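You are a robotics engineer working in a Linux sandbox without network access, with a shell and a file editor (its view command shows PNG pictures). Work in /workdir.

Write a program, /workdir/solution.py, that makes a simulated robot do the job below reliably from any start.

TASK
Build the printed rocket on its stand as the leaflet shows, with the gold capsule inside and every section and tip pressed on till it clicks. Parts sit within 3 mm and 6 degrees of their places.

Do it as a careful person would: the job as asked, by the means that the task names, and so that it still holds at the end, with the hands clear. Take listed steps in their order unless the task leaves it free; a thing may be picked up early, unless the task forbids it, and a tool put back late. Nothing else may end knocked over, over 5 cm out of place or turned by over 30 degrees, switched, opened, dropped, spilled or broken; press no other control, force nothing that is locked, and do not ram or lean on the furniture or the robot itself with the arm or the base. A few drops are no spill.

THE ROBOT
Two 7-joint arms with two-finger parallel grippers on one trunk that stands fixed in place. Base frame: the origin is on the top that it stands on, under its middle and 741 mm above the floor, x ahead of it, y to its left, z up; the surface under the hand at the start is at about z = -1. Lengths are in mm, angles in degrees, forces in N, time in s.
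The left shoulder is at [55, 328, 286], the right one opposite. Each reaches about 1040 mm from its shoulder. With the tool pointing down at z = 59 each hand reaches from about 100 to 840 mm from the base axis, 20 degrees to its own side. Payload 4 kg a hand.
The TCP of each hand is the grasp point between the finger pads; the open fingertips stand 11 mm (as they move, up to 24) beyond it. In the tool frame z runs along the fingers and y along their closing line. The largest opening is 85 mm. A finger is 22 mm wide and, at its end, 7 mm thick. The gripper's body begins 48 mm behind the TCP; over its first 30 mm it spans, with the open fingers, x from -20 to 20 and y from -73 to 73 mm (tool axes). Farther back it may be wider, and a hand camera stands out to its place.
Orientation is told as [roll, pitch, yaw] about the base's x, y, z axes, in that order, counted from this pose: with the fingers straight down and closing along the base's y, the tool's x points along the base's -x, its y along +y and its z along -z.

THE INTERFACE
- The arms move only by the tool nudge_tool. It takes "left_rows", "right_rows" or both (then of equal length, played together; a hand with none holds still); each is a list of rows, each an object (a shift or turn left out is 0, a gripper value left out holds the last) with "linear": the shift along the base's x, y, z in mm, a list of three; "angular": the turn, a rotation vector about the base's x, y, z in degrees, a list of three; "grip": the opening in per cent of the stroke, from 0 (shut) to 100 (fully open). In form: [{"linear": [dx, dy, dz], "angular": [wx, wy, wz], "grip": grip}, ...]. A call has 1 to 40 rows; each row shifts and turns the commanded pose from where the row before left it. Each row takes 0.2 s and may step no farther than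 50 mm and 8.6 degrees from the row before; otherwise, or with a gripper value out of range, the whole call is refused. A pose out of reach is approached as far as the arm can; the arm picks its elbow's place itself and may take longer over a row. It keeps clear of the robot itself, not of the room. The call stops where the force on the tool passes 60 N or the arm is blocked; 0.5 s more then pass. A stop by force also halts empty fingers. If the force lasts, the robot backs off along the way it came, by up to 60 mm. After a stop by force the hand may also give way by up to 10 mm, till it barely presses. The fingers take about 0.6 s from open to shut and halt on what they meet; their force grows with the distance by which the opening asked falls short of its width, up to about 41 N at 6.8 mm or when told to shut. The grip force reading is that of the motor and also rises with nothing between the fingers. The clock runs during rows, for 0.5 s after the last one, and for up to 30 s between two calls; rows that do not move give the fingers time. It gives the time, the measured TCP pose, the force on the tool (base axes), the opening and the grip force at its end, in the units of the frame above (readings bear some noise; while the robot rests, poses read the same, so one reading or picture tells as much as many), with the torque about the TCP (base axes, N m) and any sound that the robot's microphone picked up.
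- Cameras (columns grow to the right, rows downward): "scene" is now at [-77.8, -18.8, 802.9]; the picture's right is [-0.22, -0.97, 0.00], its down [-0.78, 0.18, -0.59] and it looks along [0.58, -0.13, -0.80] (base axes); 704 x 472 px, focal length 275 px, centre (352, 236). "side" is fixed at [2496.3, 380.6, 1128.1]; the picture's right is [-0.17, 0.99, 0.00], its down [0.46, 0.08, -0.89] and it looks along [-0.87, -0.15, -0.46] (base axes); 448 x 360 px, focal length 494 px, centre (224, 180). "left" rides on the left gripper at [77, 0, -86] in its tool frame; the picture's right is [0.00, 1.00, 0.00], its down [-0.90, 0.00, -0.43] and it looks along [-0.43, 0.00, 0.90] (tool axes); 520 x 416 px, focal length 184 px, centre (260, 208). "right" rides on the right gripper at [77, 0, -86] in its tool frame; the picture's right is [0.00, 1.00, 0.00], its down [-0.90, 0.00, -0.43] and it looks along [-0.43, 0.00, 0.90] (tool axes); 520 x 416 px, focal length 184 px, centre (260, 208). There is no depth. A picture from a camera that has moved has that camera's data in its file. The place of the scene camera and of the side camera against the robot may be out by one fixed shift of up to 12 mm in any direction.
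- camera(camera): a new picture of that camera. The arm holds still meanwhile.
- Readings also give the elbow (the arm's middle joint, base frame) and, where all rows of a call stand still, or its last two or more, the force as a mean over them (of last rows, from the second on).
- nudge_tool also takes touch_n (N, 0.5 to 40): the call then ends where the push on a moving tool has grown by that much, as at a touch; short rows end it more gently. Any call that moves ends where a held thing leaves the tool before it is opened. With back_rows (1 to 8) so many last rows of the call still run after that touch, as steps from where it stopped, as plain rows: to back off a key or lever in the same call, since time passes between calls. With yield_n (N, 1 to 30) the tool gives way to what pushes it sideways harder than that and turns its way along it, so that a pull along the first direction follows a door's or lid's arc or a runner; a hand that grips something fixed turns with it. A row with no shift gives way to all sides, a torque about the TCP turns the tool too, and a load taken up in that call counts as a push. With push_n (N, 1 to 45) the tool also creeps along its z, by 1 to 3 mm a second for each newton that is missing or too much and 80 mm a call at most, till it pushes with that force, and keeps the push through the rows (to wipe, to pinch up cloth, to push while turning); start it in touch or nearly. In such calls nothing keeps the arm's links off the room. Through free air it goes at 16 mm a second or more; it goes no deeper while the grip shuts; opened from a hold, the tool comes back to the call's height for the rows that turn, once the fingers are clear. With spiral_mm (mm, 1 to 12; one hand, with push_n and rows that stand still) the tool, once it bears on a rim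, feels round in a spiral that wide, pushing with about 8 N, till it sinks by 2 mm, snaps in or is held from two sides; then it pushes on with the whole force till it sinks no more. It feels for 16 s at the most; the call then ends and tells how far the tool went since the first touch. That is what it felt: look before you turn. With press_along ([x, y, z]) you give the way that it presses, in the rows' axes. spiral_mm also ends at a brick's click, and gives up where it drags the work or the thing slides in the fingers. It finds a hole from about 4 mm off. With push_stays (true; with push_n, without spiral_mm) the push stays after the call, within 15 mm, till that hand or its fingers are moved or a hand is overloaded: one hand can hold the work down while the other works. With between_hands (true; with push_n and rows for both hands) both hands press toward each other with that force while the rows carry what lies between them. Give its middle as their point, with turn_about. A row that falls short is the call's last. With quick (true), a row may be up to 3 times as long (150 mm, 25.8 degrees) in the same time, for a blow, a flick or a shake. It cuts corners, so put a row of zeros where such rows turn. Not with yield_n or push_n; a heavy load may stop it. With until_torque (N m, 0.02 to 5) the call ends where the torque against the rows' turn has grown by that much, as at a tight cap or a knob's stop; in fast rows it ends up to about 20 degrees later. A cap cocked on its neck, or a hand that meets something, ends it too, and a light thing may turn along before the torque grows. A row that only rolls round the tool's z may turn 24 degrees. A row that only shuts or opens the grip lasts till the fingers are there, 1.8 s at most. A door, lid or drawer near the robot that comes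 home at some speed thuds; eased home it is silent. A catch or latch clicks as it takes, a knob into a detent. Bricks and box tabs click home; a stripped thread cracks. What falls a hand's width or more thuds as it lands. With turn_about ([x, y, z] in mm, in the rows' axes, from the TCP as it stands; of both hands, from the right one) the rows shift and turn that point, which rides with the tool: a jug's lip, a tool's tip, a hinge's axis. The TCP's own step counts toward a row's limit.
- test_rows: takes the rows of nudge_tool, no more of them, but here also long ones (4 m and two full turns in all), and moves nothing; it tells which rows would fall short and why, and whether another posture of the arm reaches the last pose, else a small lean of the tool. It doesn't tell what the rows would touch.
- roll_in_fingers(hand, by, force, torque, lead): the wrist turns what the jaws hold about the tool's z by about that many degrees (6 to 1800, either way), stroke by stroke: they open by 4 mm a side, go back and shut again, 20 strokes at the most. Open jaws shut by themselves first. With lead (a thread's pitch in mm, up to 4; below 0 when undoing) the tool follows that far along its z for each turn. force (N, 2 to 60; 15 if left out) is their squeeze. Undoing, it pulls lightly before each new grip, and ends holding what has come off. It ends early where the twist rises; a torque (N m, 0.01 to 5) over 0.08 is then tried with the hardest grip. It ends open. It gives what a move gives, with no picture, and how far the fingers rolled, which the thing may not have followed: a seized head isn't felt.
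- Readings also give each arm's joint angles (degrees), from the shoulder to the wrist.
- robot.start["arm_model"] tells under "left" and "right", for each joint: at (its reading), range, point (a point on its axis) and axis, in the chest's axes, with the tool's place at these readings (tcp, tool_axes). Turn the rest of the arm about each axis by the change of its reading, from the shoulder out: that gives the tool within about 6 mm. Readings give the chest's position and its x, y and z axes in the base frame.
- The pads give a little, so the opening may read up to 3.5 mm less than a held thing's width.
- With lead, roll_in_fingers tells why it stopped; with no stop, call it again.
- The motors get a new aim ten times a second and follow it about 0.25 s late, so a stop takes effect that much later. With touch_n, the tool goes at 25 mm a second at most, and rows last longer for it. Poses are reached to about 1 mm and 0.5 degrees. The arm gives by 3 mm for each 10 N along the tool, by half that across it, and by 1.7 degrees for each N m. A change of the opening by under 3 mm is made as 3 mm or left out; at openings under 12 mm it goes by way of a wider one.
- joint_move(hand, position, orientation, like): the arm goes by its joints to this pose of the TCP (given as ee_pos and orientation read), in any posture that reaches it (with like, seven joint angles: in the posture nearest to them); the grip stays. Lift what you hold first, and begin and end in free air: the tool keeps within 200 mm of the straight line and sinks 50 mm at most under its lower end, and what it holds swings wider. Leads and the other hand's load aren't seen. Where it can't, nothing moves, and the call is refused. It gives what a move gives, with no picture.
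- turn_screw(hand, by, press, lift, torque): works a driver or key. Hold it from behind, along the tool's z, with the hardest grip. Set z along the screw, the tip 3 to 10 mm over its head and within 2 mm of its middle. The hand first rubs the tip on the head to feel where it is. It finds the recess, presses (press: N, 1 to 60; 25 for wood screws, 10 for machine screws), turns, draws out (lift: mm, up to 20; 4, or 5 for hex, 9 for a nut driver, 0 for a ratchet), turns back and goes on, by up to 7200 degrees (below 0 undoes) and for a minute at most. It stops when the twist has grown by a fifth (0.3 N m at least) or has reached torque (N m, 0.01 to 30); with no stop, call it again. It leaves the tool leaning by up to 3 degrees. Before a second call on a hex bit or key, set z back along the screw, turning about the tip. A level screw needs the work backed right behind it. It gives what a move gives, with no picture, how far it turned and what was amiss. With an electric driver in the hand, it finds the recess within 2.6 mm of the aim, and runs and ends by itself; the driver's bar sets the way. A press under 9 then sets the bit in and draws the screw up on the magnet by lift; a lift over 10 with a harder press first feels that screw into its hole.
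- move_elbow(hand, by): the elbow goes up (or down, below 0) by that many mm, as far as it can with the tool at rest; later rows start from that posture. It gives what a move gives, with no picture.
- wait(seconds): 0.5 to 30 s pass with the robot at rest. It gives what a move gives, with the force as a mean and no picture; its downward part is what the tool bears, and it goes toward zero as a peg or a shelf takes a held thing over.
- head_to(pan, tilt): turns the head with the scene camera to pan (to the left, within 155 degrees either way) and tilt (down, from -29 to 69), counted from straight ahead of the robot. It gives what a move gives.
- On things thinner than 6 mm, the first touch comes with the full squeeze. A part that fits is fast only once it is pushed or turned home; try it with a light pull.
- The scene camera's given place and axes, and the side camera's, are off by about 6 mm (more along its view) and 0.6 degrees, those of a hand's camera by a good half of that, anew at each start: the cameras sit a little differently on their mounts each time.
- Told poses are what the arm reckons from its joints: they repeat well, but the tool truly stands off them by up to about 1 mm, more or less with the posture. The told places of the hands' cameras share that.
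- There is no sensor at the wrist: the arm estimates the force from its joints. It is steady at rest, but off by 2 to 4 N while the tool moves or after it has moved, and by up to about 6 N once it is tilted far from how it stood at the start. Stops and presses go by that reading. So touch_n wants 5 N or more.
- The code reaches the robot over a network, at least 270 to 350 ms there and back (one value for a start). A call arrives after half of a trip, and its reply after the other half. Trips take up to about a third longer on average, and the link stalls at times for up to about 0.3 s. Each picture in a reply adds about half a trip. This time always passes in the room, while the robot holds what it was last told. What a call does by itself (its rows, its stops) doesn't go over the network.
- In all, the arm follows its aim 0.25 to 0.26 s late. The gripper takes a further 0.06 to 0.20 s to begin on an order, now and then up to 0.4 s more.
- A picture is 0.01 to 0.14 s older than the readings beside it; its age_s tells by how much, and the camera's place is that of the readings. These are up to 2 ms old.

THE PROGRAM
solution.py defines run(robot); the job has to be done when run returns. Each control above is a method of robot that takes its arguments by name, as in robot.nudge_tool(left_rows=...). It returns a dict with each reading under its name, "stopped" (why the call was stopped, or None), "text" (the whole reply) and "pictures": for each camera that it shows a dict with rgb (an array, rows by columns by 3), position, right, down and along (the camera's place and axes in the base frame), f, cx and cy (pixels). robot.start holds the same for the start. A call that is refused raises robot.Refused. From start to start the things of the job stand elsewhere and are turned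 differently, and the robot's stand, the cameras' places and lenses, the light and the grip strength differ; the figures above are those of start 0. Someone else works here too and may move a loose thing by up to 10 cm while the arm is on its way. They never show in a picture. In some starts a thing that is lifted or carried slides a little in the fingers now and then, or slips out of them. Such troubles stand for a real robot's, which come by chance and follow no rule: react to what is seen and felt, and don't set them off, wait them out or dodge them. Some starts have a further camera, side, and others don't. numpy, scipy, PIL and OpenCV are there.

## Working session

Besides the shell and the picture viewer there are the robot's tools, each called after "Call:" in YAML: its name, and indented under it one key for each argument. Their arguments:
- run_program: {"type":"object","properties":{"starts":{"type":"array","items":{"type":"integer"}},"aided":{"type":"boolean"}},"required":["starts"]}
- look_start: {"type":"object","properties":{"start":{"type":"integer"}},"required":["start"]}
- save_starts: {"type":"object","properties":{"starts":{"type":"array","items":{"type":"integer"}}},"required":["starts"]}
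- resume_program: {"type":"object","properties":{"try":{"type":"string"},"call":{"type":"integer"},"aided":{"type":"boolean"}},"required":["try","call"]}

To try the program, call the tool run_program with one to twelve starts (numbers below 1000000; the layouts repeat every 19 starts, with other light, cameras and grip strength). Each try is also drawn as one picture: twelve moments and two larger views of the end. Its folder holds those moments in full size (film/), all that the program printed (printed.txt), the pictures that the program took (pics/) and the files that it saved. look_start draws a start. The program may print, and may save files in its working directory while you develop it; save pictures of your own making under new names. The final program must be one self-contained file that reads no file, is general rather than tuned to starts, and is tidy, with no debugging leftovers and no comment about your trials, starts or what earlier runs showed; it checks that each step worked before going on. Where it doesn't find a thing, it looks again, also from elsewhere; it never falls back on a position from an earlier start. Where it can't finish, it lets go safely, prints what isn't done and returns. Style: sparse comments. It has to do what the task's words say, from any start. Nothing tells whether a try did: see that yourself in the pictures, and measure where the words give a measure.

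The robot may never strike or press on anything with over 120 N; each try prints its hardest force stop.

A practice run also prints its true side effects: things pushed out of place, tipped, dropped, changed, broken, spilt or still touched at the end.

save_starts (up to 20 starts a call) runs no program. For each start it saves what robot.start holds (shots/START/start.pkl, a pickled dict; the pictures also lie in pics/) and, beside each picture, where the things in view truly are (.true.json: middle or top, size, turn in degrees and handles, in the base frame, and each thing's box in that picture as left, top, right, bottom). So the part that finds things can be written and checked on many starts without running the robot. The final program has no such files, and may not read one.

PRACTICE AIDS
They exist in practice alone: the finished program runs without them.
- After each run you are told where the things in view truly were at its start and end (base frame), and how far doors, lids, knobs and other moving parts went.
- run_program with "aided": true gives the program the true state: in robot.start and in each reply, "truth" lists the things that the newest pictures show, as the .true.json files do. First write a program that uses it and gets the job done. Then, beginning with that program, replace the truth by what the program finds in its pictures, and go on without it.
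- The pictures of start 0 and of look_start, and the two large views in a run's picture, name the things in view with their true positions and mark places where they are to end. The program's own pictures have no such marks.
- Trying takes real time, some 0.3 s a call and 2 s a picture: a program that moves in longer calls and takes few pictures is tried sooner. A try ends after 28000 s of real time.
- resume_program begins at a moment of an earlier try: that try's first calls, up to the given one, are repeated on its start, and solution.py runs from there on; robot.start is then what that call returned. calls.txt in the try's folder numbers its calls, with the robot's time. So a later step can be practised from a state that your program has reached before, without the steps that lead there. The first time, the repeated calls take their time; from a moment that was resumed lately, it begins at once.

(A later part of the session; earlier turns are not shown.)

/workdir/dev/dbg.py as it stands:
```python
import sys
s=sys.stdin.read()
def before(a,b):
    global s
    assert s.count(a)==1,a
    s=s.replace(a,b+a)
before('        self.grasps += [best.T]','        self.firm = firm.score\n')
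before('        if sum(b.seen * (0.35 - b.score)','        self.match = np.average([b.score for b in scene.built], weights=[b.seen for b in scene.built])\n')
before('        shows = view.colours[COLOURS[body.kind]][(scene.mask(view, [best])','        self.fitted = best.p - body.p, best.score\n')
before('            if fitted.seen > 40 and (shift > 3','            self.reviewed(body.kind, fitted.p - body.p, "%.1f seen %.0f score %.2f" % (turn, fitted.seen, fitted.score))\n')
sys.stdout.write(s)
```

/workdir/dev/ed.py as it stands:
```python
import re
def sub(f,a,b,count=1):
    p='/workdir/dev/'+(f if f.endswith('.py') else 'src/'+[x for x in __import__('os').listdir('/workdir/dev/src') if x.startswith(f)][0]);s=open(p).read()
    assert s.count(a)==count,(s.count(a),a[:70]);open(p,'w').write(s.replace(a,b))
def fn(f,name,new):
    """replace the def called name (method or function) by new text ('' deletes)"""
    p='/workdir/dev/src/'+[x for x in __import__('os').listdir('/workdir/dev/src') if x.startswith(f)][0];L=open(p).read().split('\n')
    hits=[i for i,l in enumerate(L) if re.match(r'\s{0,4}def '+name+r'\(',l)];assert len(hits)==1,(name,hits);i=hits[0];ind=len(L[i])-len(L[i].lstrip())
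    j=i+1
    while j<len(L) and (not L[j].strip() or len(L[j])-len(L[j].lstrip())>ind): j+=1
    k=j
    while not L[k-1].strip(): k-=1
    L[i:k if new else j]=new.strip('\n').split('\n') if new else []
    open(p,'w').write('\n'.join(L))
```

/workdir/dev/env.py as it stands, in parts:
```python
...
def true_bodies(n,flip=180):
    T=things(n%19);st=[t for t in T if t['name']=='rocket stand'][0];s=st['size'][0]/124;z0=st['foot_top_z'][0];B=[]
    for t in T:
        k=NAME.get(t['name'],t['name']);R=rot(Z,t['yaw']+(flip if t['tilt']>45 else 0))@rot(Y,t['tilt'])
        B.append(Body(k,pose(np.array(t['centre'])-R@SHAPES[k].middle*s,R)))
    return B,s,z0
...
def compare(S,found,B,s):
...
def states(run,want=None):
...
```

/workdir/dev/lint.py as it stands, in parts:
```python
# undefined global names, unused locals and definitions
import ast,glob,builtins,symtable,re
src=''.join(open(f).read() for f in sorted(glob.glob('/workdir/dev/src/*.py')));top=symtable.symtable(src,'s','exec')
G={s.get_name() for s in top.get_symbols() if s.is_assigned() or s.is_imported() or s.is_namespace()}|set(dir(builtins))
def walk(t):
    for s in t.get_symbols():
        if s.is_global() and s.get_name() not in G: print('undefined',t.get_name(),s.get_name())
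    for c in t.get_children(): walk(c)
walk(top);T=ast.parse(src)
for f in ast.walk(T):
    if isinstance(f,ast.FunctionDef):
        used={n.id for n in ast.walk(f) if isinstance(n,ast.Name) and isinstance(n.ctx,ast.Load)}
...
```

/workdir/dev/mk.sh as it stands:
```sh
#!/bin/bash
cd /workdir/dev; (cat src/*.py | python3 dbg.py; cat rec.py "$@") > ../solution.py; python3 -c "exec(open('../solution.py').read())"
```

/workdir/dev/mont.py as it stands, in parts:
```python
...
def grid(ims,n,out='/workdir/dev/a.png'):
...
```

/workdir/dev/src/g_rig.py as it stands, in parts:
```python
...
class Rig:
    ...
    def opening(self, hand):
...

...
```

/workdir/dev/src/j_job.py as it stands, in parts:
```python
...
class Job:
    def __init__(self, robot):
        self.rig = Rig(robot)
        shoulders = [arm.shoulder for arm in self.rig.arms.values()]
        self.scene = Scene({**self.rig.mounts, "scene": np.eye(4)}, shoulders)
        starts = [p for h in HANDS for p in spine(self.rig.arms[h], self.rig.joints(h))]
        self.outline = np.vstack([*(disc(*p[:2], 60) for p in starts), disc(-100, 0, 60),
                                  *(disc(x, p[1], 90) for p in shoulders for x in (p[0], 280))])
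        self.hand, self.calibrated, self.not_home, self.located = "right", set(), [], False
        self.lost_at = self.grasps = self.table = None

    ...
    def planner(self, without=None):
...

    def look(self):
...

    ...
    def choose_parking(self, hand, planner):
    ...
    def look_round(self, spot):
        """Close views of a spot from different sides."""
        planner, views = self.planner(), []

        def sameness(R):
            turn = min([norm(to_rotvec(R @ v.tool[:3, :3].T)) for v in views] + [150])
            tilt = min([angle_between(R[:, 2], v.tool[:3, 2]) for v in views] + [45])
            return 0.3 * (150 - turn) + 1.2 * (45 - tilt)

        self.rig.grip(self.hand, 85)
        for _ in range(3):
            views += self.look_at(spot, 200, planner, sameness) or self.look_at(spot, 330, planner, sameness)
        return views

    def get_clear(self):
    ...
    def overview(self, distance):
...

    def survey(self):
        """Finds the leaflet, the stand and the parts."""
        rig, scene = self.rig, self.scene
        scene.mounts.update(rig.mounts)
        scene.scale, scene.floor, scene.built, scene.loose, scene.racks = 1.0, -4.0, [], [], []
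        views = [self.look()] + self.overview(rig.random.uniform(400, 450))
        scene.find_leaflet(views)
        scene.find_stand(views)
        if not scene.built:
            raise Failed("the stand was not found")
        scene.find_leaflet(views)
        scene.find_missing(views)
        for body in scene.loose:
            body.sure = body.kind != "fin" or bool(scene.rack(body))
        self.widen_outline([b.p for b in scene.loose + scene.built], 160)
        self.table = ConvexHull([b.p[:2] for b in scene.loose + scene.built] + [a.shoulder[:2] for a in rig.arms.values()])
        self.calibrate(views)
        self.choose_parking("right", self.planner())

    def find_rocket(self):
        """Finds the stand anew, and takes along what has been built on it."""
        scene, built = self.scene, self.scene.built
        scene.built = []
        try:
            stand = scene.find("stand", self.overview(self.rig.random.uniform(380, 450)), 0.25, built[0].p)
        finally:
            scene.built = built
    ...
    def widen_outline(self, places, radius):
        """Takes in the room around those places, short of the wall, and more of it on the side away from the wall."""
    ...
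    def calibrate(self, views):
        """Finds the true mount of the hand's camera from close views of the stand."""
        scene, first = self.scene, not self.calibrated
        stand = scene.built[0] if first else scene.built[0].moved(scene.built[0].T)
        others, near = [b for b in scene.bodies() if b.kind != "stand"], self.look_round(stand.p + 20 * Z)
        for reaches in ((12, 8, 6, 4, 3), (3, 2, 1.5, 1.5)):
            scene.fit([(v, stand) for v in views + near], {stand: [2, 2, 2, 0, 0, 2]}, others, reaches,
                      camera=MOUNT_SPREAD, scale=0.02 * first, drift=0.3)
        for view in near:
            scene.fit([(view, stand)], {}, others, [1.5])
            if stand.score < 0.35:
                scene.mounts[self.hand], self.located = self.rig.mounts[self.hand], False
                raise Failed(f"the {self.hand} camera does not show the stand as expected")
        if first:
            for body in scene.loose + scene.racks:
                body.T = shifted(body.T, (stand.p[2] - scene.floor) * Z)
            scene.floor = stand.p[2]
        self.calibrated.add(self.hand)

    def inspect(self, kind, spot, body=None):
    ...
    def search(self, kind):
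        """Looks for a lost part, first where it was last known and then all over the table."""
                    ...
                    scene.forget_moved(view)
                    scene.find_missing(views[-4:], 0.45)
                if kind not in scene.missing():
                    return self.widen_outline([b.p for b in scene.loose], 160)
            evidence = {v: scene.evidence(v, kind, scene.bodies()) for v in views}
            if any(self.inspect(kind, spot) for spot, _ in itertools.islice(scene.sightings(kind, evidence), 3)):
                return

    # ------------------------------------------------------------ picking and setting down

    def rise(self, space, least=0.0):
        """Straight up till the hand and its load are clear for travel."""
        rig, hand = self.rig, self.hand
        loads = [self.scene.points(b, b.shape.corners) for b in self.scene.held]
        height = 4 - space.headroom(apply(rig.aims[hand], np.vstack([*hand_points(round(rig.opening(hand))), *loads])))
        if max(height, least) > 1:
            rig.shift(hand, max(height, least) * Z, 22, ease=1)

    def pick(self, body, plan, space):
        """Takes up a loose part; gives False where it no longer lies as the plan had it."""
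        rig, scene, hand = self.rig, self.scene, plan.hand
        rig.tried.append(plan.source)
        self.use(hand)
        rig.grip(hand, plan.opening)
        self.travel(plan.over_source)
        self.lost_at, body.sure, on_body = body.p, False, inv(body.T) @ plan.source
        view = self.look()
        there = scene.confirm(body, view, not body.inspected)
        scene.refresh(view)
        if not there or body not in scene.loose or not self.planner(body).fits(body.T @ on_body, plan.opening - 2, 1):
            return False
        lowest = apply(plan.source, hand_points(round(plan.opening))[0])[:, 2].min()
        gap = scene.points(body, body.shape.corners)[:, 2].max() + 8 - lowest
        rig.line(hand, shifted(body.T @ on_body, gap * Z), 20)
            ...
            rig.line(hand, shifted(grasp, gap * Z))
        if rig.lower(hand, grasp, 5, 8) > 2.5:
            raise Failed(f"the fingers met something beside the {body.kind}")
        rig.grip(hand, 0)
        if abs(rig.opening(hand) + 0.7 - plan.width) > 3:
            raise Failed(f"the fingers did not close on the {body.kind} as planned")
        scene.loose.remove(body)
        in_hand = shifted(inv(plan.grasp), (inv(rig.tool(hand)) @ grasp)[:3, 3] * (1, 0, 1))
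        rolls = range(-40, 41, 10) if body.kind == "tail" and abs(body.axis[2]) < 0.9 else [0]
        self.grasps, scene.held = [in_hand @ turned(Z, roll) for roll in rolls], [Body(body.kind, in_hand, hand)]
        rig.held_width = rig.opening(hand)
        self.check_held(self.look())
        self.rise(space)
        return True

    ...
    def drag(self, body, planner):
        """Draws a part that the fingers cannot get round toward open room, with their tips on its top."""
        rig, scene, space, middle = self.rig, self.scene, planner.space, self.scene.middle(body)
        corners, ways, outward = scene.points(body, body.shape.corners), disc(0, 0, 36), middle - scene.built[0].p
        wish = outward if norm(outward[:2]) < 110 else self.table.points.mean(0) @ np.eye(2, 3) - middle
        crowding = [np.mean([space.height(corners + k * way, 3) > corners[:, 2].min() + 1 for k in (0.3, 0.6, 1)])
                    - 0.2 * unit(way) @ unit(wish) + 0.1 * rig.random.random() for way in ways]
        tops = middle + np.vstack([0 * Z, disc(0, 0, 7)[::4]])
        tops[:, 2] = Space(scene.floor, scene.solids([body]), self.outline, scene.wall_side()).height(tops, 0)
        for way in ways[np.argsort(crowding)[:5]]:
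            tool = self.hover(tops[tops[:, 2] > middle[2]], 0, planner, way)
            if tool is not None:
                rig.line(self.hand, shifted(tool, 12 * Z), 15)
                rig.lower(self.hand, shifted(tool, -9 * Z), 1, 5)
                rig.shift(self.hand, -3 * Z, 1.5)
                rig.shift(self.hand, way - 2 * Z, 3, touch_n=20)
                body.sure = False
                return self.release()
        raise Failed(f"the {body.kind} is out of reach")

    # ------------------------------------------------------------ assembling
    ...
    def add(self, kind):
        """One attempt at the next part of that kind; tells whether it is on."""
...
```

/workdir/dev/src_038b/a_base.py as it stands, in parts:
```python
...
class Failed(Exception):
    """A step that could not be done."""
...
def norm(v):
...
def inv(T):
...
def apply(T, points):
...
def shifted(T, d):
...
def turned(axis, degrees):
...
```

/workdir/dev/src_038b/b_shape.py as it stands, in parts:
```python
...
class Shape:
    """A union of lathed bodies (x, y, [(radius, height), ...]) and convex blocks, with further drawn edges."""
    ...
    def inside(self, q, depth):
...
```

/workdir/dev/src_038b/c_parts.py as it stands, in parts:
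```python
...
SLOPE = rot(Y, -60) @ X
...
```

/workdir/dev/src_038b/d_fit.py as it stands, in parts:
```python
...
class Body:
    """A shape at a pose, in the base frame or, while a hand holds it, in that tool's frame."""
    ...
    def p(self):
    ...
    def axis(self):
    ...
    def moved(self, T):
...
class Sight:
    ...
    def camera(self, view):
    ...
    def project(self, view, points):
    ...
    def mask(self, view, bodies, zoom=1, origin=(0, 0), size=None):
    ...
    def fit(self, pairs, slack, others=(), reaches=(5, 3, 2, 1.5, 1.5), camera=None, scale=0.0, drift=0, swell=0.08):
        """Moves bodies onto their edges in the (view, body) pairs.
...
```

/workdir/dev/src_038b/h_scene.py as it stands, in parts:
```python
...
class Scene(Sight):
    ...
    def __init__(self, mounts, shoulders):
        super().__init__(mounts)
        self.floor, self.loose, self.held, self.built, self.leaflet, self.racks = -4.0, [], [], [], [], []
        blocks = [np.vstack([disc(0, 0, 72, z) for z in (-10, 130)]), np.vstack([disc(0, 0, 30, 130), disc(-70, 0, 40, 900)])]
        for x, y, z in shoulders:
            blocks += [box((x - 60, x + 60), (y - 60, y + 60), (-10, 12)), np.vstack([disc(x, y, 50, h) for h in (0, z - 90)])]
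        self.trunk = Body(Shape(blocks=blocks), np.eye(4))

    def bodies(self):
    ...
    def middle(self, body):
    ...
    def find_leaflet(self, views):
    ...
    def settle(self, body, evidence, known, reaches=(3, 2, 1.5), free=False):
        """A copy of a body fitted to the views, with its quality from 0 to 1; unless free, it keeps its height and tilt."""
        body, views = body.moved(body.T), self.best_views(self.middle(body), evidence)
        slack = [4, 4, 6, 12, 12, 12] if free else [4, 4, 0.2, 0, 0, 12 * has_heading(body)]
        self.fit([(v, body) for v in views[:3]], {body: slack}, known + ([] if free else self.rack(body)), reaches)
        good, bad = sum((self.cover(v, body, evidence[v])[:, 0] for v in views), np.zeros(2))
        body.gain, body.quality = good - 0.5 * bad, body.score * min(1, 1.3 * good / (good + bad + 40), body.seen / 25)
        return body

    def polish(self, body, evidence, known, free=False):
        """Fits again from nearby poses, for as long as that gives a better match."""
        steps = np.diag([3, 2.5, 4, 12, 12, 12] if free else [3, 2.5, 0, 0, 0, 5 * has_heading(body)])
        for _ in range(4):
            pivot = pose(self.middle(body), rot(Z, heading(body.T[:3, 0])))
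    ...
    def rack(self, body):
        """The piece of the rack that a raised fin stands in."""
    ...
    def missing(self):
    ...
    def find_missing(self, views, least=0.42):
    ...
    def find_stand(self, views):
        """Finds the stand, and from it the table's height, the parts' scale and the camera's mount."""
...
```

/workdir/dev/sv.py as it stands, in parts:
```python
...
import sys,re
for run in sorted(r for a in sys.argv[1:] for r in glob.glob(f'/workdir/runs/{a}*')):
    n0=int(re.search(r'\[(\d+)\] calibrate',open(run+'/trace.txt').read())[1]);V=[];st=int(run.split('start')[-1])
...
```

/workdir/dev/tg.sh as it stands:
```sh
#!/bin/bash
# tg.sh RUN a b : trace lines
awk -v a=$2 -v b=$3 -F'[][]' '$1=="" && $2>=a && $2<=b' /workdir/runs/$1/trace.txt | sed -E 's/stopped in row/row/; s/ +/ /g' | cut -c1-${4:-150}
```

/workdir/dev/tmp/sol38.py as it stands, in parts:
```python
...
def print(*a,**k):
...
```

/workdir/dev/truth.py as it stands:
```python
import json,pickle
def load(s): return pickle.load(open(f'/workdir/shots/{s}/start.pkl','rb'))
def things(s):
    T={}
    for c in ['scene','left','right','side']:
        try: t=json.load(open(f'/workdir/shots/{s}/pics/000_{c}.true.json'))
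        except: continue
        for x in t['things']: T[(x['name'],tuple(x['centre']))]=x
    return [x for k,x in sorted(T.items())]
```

View /workdir/dev/a.png

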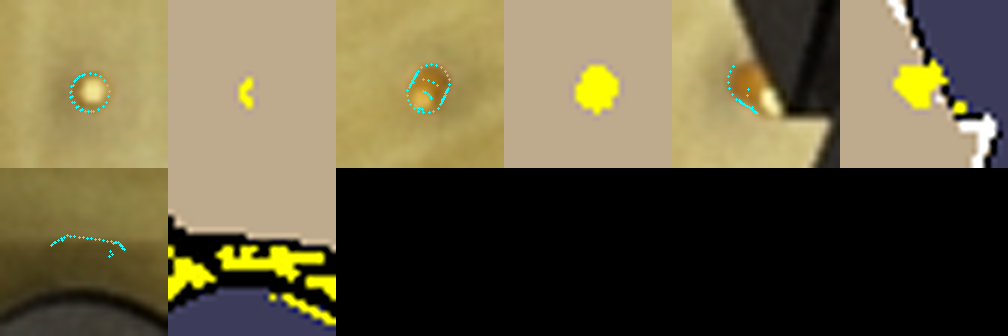

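```bash
cd /workdir/dev && cat > e.py <<'EOF'
from ed import *
sub('h','''        self.trunk = Body(Shape(blocks=blocks), np.eye(4))
''','''        self.trunk, self.phantoms = Body(Shape(blocks=blocks), np.eye(4)), []
''')
sub('h','''body.seen / 25)
        return body
''','''body.seen / 25)
        body.quality *= not self.ruled_out(self.middle(body))
        return body

    def ruled_out(self, spot):
        return self.trunk.shape.inside(spot[None], -5)[0] or any(norm(spot - p) < 25 for p in self.phantoms)
''')
sub('j','''        self.hand, self.calibrated, self.not_home, self.located = "right", set(), [], False
''','''        self.hand, self.calibrated, self.not_home, self.located, self.misses = "right", set(), [], False, 0
''')
sub('j','''    # ------------------------------------------------------------ picking and setting down
''','''    def doubt(self, body, why):
        """Takes a sighting for a trick of the light, so that the part is looked for elsewhere."""
        self.scene.loose.remove(body)
        self.scene.phantoms.append(self.scene.middle(body))
        self.lost_at, self.misses = None, 0
        raise Failed(f"what seems to be the {body.kind} {why}")

    # ------------------------------------------------------------ picking and setting down
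''')
sub('j','''        rig.tried.append(plan.source)
''','''        rig.tried.append(plan.source)
        self.misses += 1
        if self.misses > 4:
            self.doubt(body, "cannot be got hold of")
''')
sub('j','''        rig.held_width = rig.opening(hand)
''','''        rig.held_width, self.misses = rig.opening(hand), 0
''')
sub('j','''        raise Failed(f"the {body.kind} is out of reach")
''','''        self.doubt(body, "is out of reach")
''')
sub('j','''        for _ in range(3):
            if kind in scene.missing():
                self.search(kind)
''','''        for phantoms in (scene.phantoms, [], []):
            if kind in scene.missing():
                scene.phantoms = phantoms
                self.search(kind)
''')
EOF
python3 e.py; python3 lint.py; sed -n 2,18p ../runs/040_start34/trace.txt | cut -c1-90; grep -E "pick [a-z]|confirm|pick -> False" ../runs/040_start34/trace.txt | grep -B2 "pick -> False" | grep -v "pick -> F" | cut -c1-110;  sed -n 2,8p ../runs/040_start36/trace.txt | cut -c1-90; ./tg.sh 040_start36 52 70 130
```

```text
[27]  survey -> scale 1.062 floor -9.1
   stand [243.8  83.4  -9.1] yaw 64.2 tilt 0.0 q0.59
   nose [405.1   7.3  14.9] yaw -40.6 tilt 92.0 q0.56
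   fin [340.  323.2  -4.6] yaw -93.7 tilt 0.0 q0.57
   fin [303.2 326.5  -4.6] yaw -95.8 tilt 0.0 q0.56
   fin [376.7 319.6  -4.6] yaw -93.3 tilt 0.0 q0.53
   fin [413.7 315.5  -4.5] yaw -93.4 tilt 0.0 q0.53
   tank [ 133.4 -163.4   -9.2] yaw -0.0 tilt 0.0 q0.72
   booster [ 204.6 -124.7   -9.2] yaw -0.0 tilt 0.0 q0.68
   booster [ 431.4 -166.5   -9.1] yaw -0.0 tilt 0.0 q0.58
   tip [178.4 406.2   7.3] yaw 138.7 tilt 114.0 q0.77
   tip [410.1 386.2   7.2] yaw -85.4 tilt 114.0 q0.54
   band [125.6 -51.8  -9.1] yaw -0.0 tilt 0.0 q0.69
   capsule [ 349.7 -114.7   -9.1] yaw -0.0 tilt 0.0 q0.49
   collar [292.4 219.2  -9. ] yaw -0.0 tilt 0.0 q0.63
   tail [445.7 208.7  -9.1] yaw 14.5 tilt 0.0 q0.65
   cabin [ 360.7 -214.1   -9.2] yaw 0.0 tilt 0.0 q0.54 cpu 29
[27] pick tail [445.7 208.7  -9.1] yaw 14.5 tilt 0.0 q0.65 right cost 9 lean 0/0 w 46.7
[30]  confirm -> False tail [443.  203.4  -9.1] yaw 14.5 tilt 0.0 q0.72
--
[113] pick fin [376.7 319.6  -4.6] yaw -93.3 tilt 0.0 q0.53 right cost 70 lean 15/15 w 4.2
[119]  confirm -> False fin [373.5 314.4  -4.6] yaw -95.8 tilt 0.0 q0.77
[130] pick fin [413.7 315.5  -4.5] yaw -93.4 tilt 0.0 q0.53 right cost 41 lean 7/7 w 4.2
[133]  confirm -> False fin [410.3 310.1  -4.5] yaw -95.6 tilt 0.0 q0.73
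--
[193] pick collar [292.4 219.2  -9. ] yaw -0.0 tilt 0.0 q0.63 right cost 25 lean 8/7 w 46.7
[196]  confirm -> False collar [289.4 213.5  -9. ] yaw -0.0 tilt 0.0 q0.66
--
[269] pick tip [178.4 406.2   7.3] yaw 138.7 tilt 114.0 q0.77 right cost 150 lean 59/55 w 23.4
[274]  confirm -> False tip [174.6 400.6   7.3] yaw 138.6 tilt 114.0 q0.80
--
[317] pick tip [410.1 386.2   7.2] yaw -85.4 tilt 114.0 q0.54 right cost 42 lean 26/26 w 23.4
[321]  confirm -> False tip [406.  381.    7.2] yaw -85.4 tilt 114.0 q0.73
--
[492] pick capsule [ 349.7 -114.7   -9.1] yaw -0.0 tilt 0.0 q0.49 left cost 21 lean 0/0 w 15.2
[495]  confirm -> False capsule [ 344.5 -117.8   -9.1] yaw -0.0 tilt 0.0 q0.81
--
[530] pick nose [405.1   7.3  14.9] yaw -40.6 tilt 92.0 q0.56 left cost 134 lean 35/60 w 46.7
[533]  confirm -> False nose [401.3   4.   14.9] yaw -38.2 tilt 92.0 q0.61
[31]  survey -> scale 0.925 floor -0.5
   stand [ 460.6 -160.2   -0.5] yaw 107.9 tilt 0.0 q0.63
   nose [904.1 -33.5  20.2] yaw 159.1 tilt 92.0 q0.84
   fin [301.6   6.2   3.3] yaw 1.7 tilt 0.0 q0.46
   fin [298.4  86.7   3.4] yaw 2.2 tilt 0.0 q0.46
   fin [301.1  51.2   3.4] yaw 92.2 tilt 90.0 q0.50
   tank [487.7  95.5  -0.5] yaw 0.0 tilt 0.0 q0.70
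[52] sight_rocket -> 0.69 drift [-0. -0. -0.2] stand [ 460.9 -160.2] 108.0 own [ 0.1 -0. ] 0.0
[52] verify -> [ 0.1 -0.1 -0.2] 0.70
[52] add =========== fin
[52] search 
[65] inspect -> True fin [301.6 6.2 3.3] yaw 1.7 tilt 0.0 q0.46 | fin [298.4 86.7 3.4] yaw 2.2 tilt 0.0 q0.46 | fin [303.7 -34.1 3
```

```bash
cd /workdir/dev && cat > e.py <<'EOF'
from ed import *
fn('j','survey','''
    def survey(self):
        """Finds the leaflet, the stand and the parts; the parts once more when the camera's mount is known."""
        rig, scene = self.rig, self.scene
        scene.mounts.update(rig.mounts)
        scene.scale, scene.floor, scene.built, scene.loose, scene.racks = 1.0, -4.0, [], [], []
        views = [self.look()] + self.overview(rig.random.uniform(400, 450))
        scene.find_leaflet(views)
        scene.find_stand(views)
        if not scene.built:
            raise Failed("the stand was not found")
        self.take_stock(views)
        self.take_stock(views + self.calibrate(views))
        self.choose_parking("right", self.planner())

    def take_stock(self, views):
        scene = self.scene
        scene.loose, scene.racks = [], []
        scene.find_leaflet(views)
        scene.find_missing(views)
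        for body in scene.loose:
            body.sure = body.kind != "fin" or bool(scene.rack(body))
        places = [b.p[:2] for b in scene.loose + scene.built]
        self.widen_outline(places, 160)
        self.table = ConvexHull(places + [arm.shoulder[:2] for arm in self.rig.arms.values()])
''')
sub('j','''        if first:
            for body in scene.loose + scene.racks:
                body.T = shifted(body.T, (stand.p[2] - scene.floor) * Z)
            scene.floor = stand.p[2]
        self.calibrated.add(self.hand)
''','''        scene.floor = scene.built[0].p[2]
        self.calibrated.add(self.hand)
        return near
''')
sub('j','''from close views of the stand."""''','''from close views of the stand; gives those views."""''')
sub('j','''        scene.loose, scene.racks = [], []
        scene.find_leaflet(views)
''','''        scene.loose, scene.racks = [], []
''')
sub('j','''        self.take_stock(views)
        self.take_stock(views + ''','''        scene.find_leaflet(views)
        self.take_stock(views)
        self.take_stock(views + ''')
EOF
python3 e.py; python3 lint.py; cat > sv2.py <<'EOF'
# sv2.py RUNPREFIX... : second stock-taking on logged pictures
exec(open('env.py').read())
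import sys,re
for run in sorted(r for a in sys.argv[1:] for r in glob.glob(f'/workdir/runs/{a}*')):
    n0=int(re.search(r'\[(\d+)\]  survey',open(run+'/trace.txt').read())[1]);V=[];st=int(run.split('start')[-1])
    for n,S,v in states(run.split('/')[-1]):
        if n>n0: break
        V.append(v)
    S.loose,S.racks,S.held=[],[],[];t=time.time();S.find_missing(V)
    B,s,z0=true_bodies(st);o=compare(S,S.loose,B,s)
    print(run[14:],re.sub(r'(nos|tan|boo|tip|ban|cap|col|tai|cab) 0\.(5[5-9]|[6-9]\d)(?! !!) ?','',o).replace('fin ',''),'low'*sum(b.kind=='fin' and not S.rack(b) for b in S.loose),'%.0fs'%(time.time()-t),flush=True)
EOF
export OMP_NUM_THREADS=1; (timeout 560 python3 sv2.py 040 039 038 > o1.txt 2>&1 & timeout 560 python3 sv2.py 034 035 033 > o2.txt 2>&1; wait; cat o1.txt o2.txt)
```

```text
038_start26 0.67 0.66 0.64 0.52 MISSING stand  11s
038_start27 0.74 0.76 0.76 0.76 MISSING stand  8s
038_start28 0.66 0.70 0.71 0.68 MISSING stand  11s
038_start29 0.79 0.76 0.80 0.74 tai 0.64 !!1mm/11 MISSING stand  10s
039_start28 0.77 0.74 0.77 0.72 MISSING stand  16s
039_start30 0.59 0.64 0.64 0.80 MISSING stand  9s
039_start31 0.72 0.72 0.70 0.69 ban 0.52 MISSING stand  14s
039_start32 0.75 0.78 0.81 0.80 MISSING stand  8s
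040_start19 0.56 0.55 0.53 !!27mm/179 0.53 MISSING stand low 16s
040_start33 0.63 0.59 0.65 0.70 MISSING stand  10s
040_start34 0.59 0.61 0.57 0.54 MISSING stand  14s
040_start35 0.70 0.63 0.74 0.77 MISSING stand  7s
040_start36 0.62 0.62 0.66 0.58 MISSING stand  10s
040_start37 0.70 0.78 0.77 0.75 MISSING stand  8s
040_start39 0.72 0.69 0.75 0.72 MISSING stand  9s
040_start40 0.81 0.73 0.74 0.74 MISSING stand  8s
033_start10 0.70 0.74 0.79 0.74 MISSING stand  8s
033_start11 0.73 0.76 0.74 0.76 MISSING stand  9s
033_start12 0.62 0.68 0.76 0.71 MISSING stand  11s
033_start13 0.70 0.70 0.59 0.70 MISSING stand  8s
033_start8 0.70 0.69 0.76 0.76 MISSING stand  8s
033_start9 0.82 0.81 0.82 0.81 MISSING stand  11s
034_start14 0.77 0.72 0.75 0.73 MISSING stand  10s
034_start15 0.78 0.64 0.63 0.69 MISSING stand  9s
034_start16 0.50 0.50 0.50 0.46 ban 0.52 tai 0.52 MISSING tip stand  18s
034_start17 0.75 0.70 0.73 0.75 MISSING stand  11s
034_start18 0.73 0.60 0.62 0.65 MISSING stand  8s
034_start9 0.73 0.74 0.79 0.76 MISSING stand  9s
035_start20 0.66 0.65 0.62 0.58 tip 0.52 MISSING stand  19s
035_start21 0.73 0.70 0.69 0.74 MISSING stand  9s
035_start22 0.72 0.74 0.66 0.67 MISSING stand  10s
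035_start24 0.79 0.78 0.74 0.83 MISSING stand tail  11s
035_start38 0.72 0.66 0.66 0.69 MISSING stand  6s
035_start42 0.65 0.70 0.64 0.49 !!6mm/0 ban 0.52 cap 0.51 MISSING cabin stand tail low 28s
```

```bash
cd /workdir/dev && cat > q.py <<'EOF'
exec(open('env.py').read())
import sys
for run in sorted(r for a in sys.argv[1:] for r in glob.glob(f'/workdir/runs/{a}*')):
    out=[]
    for n,S,v in states(run.split('/')[-1],lambda e:any(b[0]=='tail' for b in e[4]['held'])):
        b=S.held[0];sc={}
        for sp in range(-40,41,10):
            c=b.moved(b.T@turned(Z,sp));spin=0.3+3*abs(b.axis)
            S.fit([(v,c)],{c:[.3,.3,.3,spin[0],.5,spin[2]]},S.built,(3,2,1.5),swell=.2);sc[sp]=c.score
        o=max((k for k in sc if k),key=sc.get);out.append('%.2f%+.2f(%d)'%(sc[0],sc[o]-sc[0],o))
        if len(out)==3: break
    print(run[14:],*out,flush=True)
EOF
export OMP_NUM_THREADS=1; (timeout 560 python3 q.py 040 038 > o1.txt 2>&1 & timeout 560 python3 q.py 034 035 > o2.txt 2>&1; wait; cat o1.txt o2.txt)
```

```text
038_start26 0.49-0.08(-10) 0.65-0.14(-10) 0.57-0.13(-10)
038_start27 0.71-0.10(-10) 0.75-0.12(-10) 0.78-0.12(-10)
038_start28 0.65-0.11(-10) 0.74-0.11(-10) 0.73-0.11(-10)
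038_start29 0.72-0.09(10) 0.72-0.14(-10) 0.77-0.13(-10)
040_start19 0.78-0.10(-10) 0.82-0.10(-10) 0.82-0.09(-10)
040_start33 0.64-0.13(-10) 0.74-0.13(10) 0.77-0.13(-10)
040_start34 0.72-0.11(10) 0.69-0.12(-10) 0.76-0.12(10)
040_start35 0.69-0.15(-10) 0.75-0.15(10) 0.85-0.15(10)
040_start36 0.64-0.13(10) 0.71-0.13(10) 0.70-0.13(10)
040_start37 0.75-0.11(10) 0.79-0.12(10) 0.82-0.12(10)
040_start39 0.63-0.12(10) 0.68-0.12(10) 0.67-0.10(-40)
040_start40 0.64-0.09(10) 0.73-0.12(-10) 0.69-0.08(10)
034_start14 0.68-0.12(-10) 0.78-0.12(-10) 0.79-0.11(-10)
034_start15 0.73-0.10(-10) 0.81-0.10(-10) 0.82-0.10(-10)
034_start16 0.54-0.12(-10) 0.64-0.11(-10) 0.76-0.14(-10)
034_start17 0.73-0.14(10) 0.79-0.13(10) 0.81-0.14(10)
034_start18 0.70-0.11(-10) 0.73-0.11(-10) 0.73-0.11(-10)
034_start9 0.77-0.08(-10) 0.76-0.07(-10) 0.80-0.09(-10)
035_start20 0.53-0.11(10) 0.61-0.11(-10) 0.64-0.12(10)
035_start21 0.63-0.13(-10) 0.74-0.14(-10) 0.72-0.13(10)
035_start22 0.65-0.11(10) 0.74-0.09(10) 0.69-0.10(10)
035_start24 0.73-0.14(-10) 0.86-0.12(10) 0.77-0.12(40)
035_start38 0.73-0.08(-10) 0.81-0.08(-10) 0.81-0.08(-10)
035_start42 0.69-0.05(-10) 0.78-0.08(-10) 0.79-0.08(-10)
```

```bash
cd /workdir/dev && cat > e.py <<'EOF'
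from ed import *
sub('j','''if body.kind == "tail" and abs(body.axis[2]) < 0.9 else [0]''','''if body.kind == "tail" else [0]''')
EOF
python3 e.py; cat > q.py <<'EOF'
exec(open('env.py').read())
import sys
ims=[]
for run in sorted(r for a in sys.argv[1:] for r in glob.glob(f'/workdir/runs/{a}*')):
    best=(0,None)
    for n,S,v in states(run.split('/')[-1]):
        if not S.leaflet: continue
        T=S.leaflet[0].T;c=apply(T,[210*Y+297*SLOPE,-210*Y+297*SLOPE,-210*Y,210*Y]);q=apply(inv(S.camera(v)),c)
        uv=S.project(v,c)
        if (q[:,2]<30).any() or (uv<-15).any() or (uv>v.size+15).any(): continue
        H=cv2.getPerspectiveTransform(np.float32(uv),np.float32([(0,0),(420,0),(420,297),(0,297)]))
        cov=cv2.warpPerspective(S.mask(v,[v.gripper,*v.held,*S.built]),H,(420,297)).mean()
        a=min(norm(uv-np.roll(uv,1,0))*(1.4,1,1.4,1))*(1-cov)**4
        if a>best[0]: best=a,cv2.warpPerspective(v.rgb,H,(420,297),flags=cv2.INTER_CUBIC)
    if best[1] is not None: ims.append(best[1])
grid(ims,3)
EOF
python3 q.py 040 039_start28
```

```text
(no output)
```

View /workdir/dev/a.png

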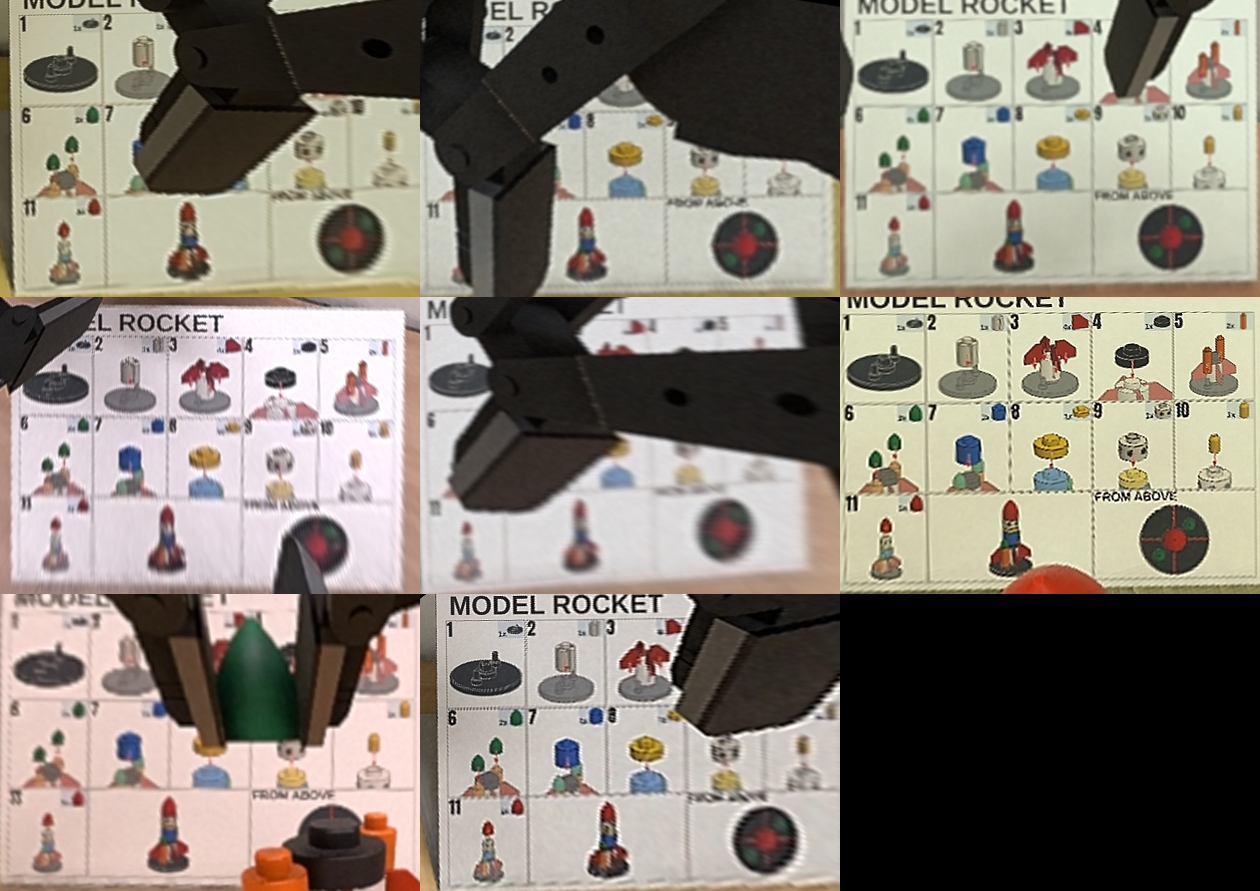

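```bash
cd /workdir/dev && ./mk.sh tr.py && ls ../runs/040_start19 ../runs/040_start19/film | head -40
```

```text
../runs/040_start19:
calls.txt
film
film.png
log.pkl
pics
printed.txt
solution.py
states.pkl
trace.txt

../runs/040_start19/film:
00_0s.png
01_63s.png
02_104s.png
03_152s.png
04_226s.png
05_316s.png
06_436s.png
07_613s.png
08_840s.png
09_984s.png
10_1150s.png
11_1337s.png
```

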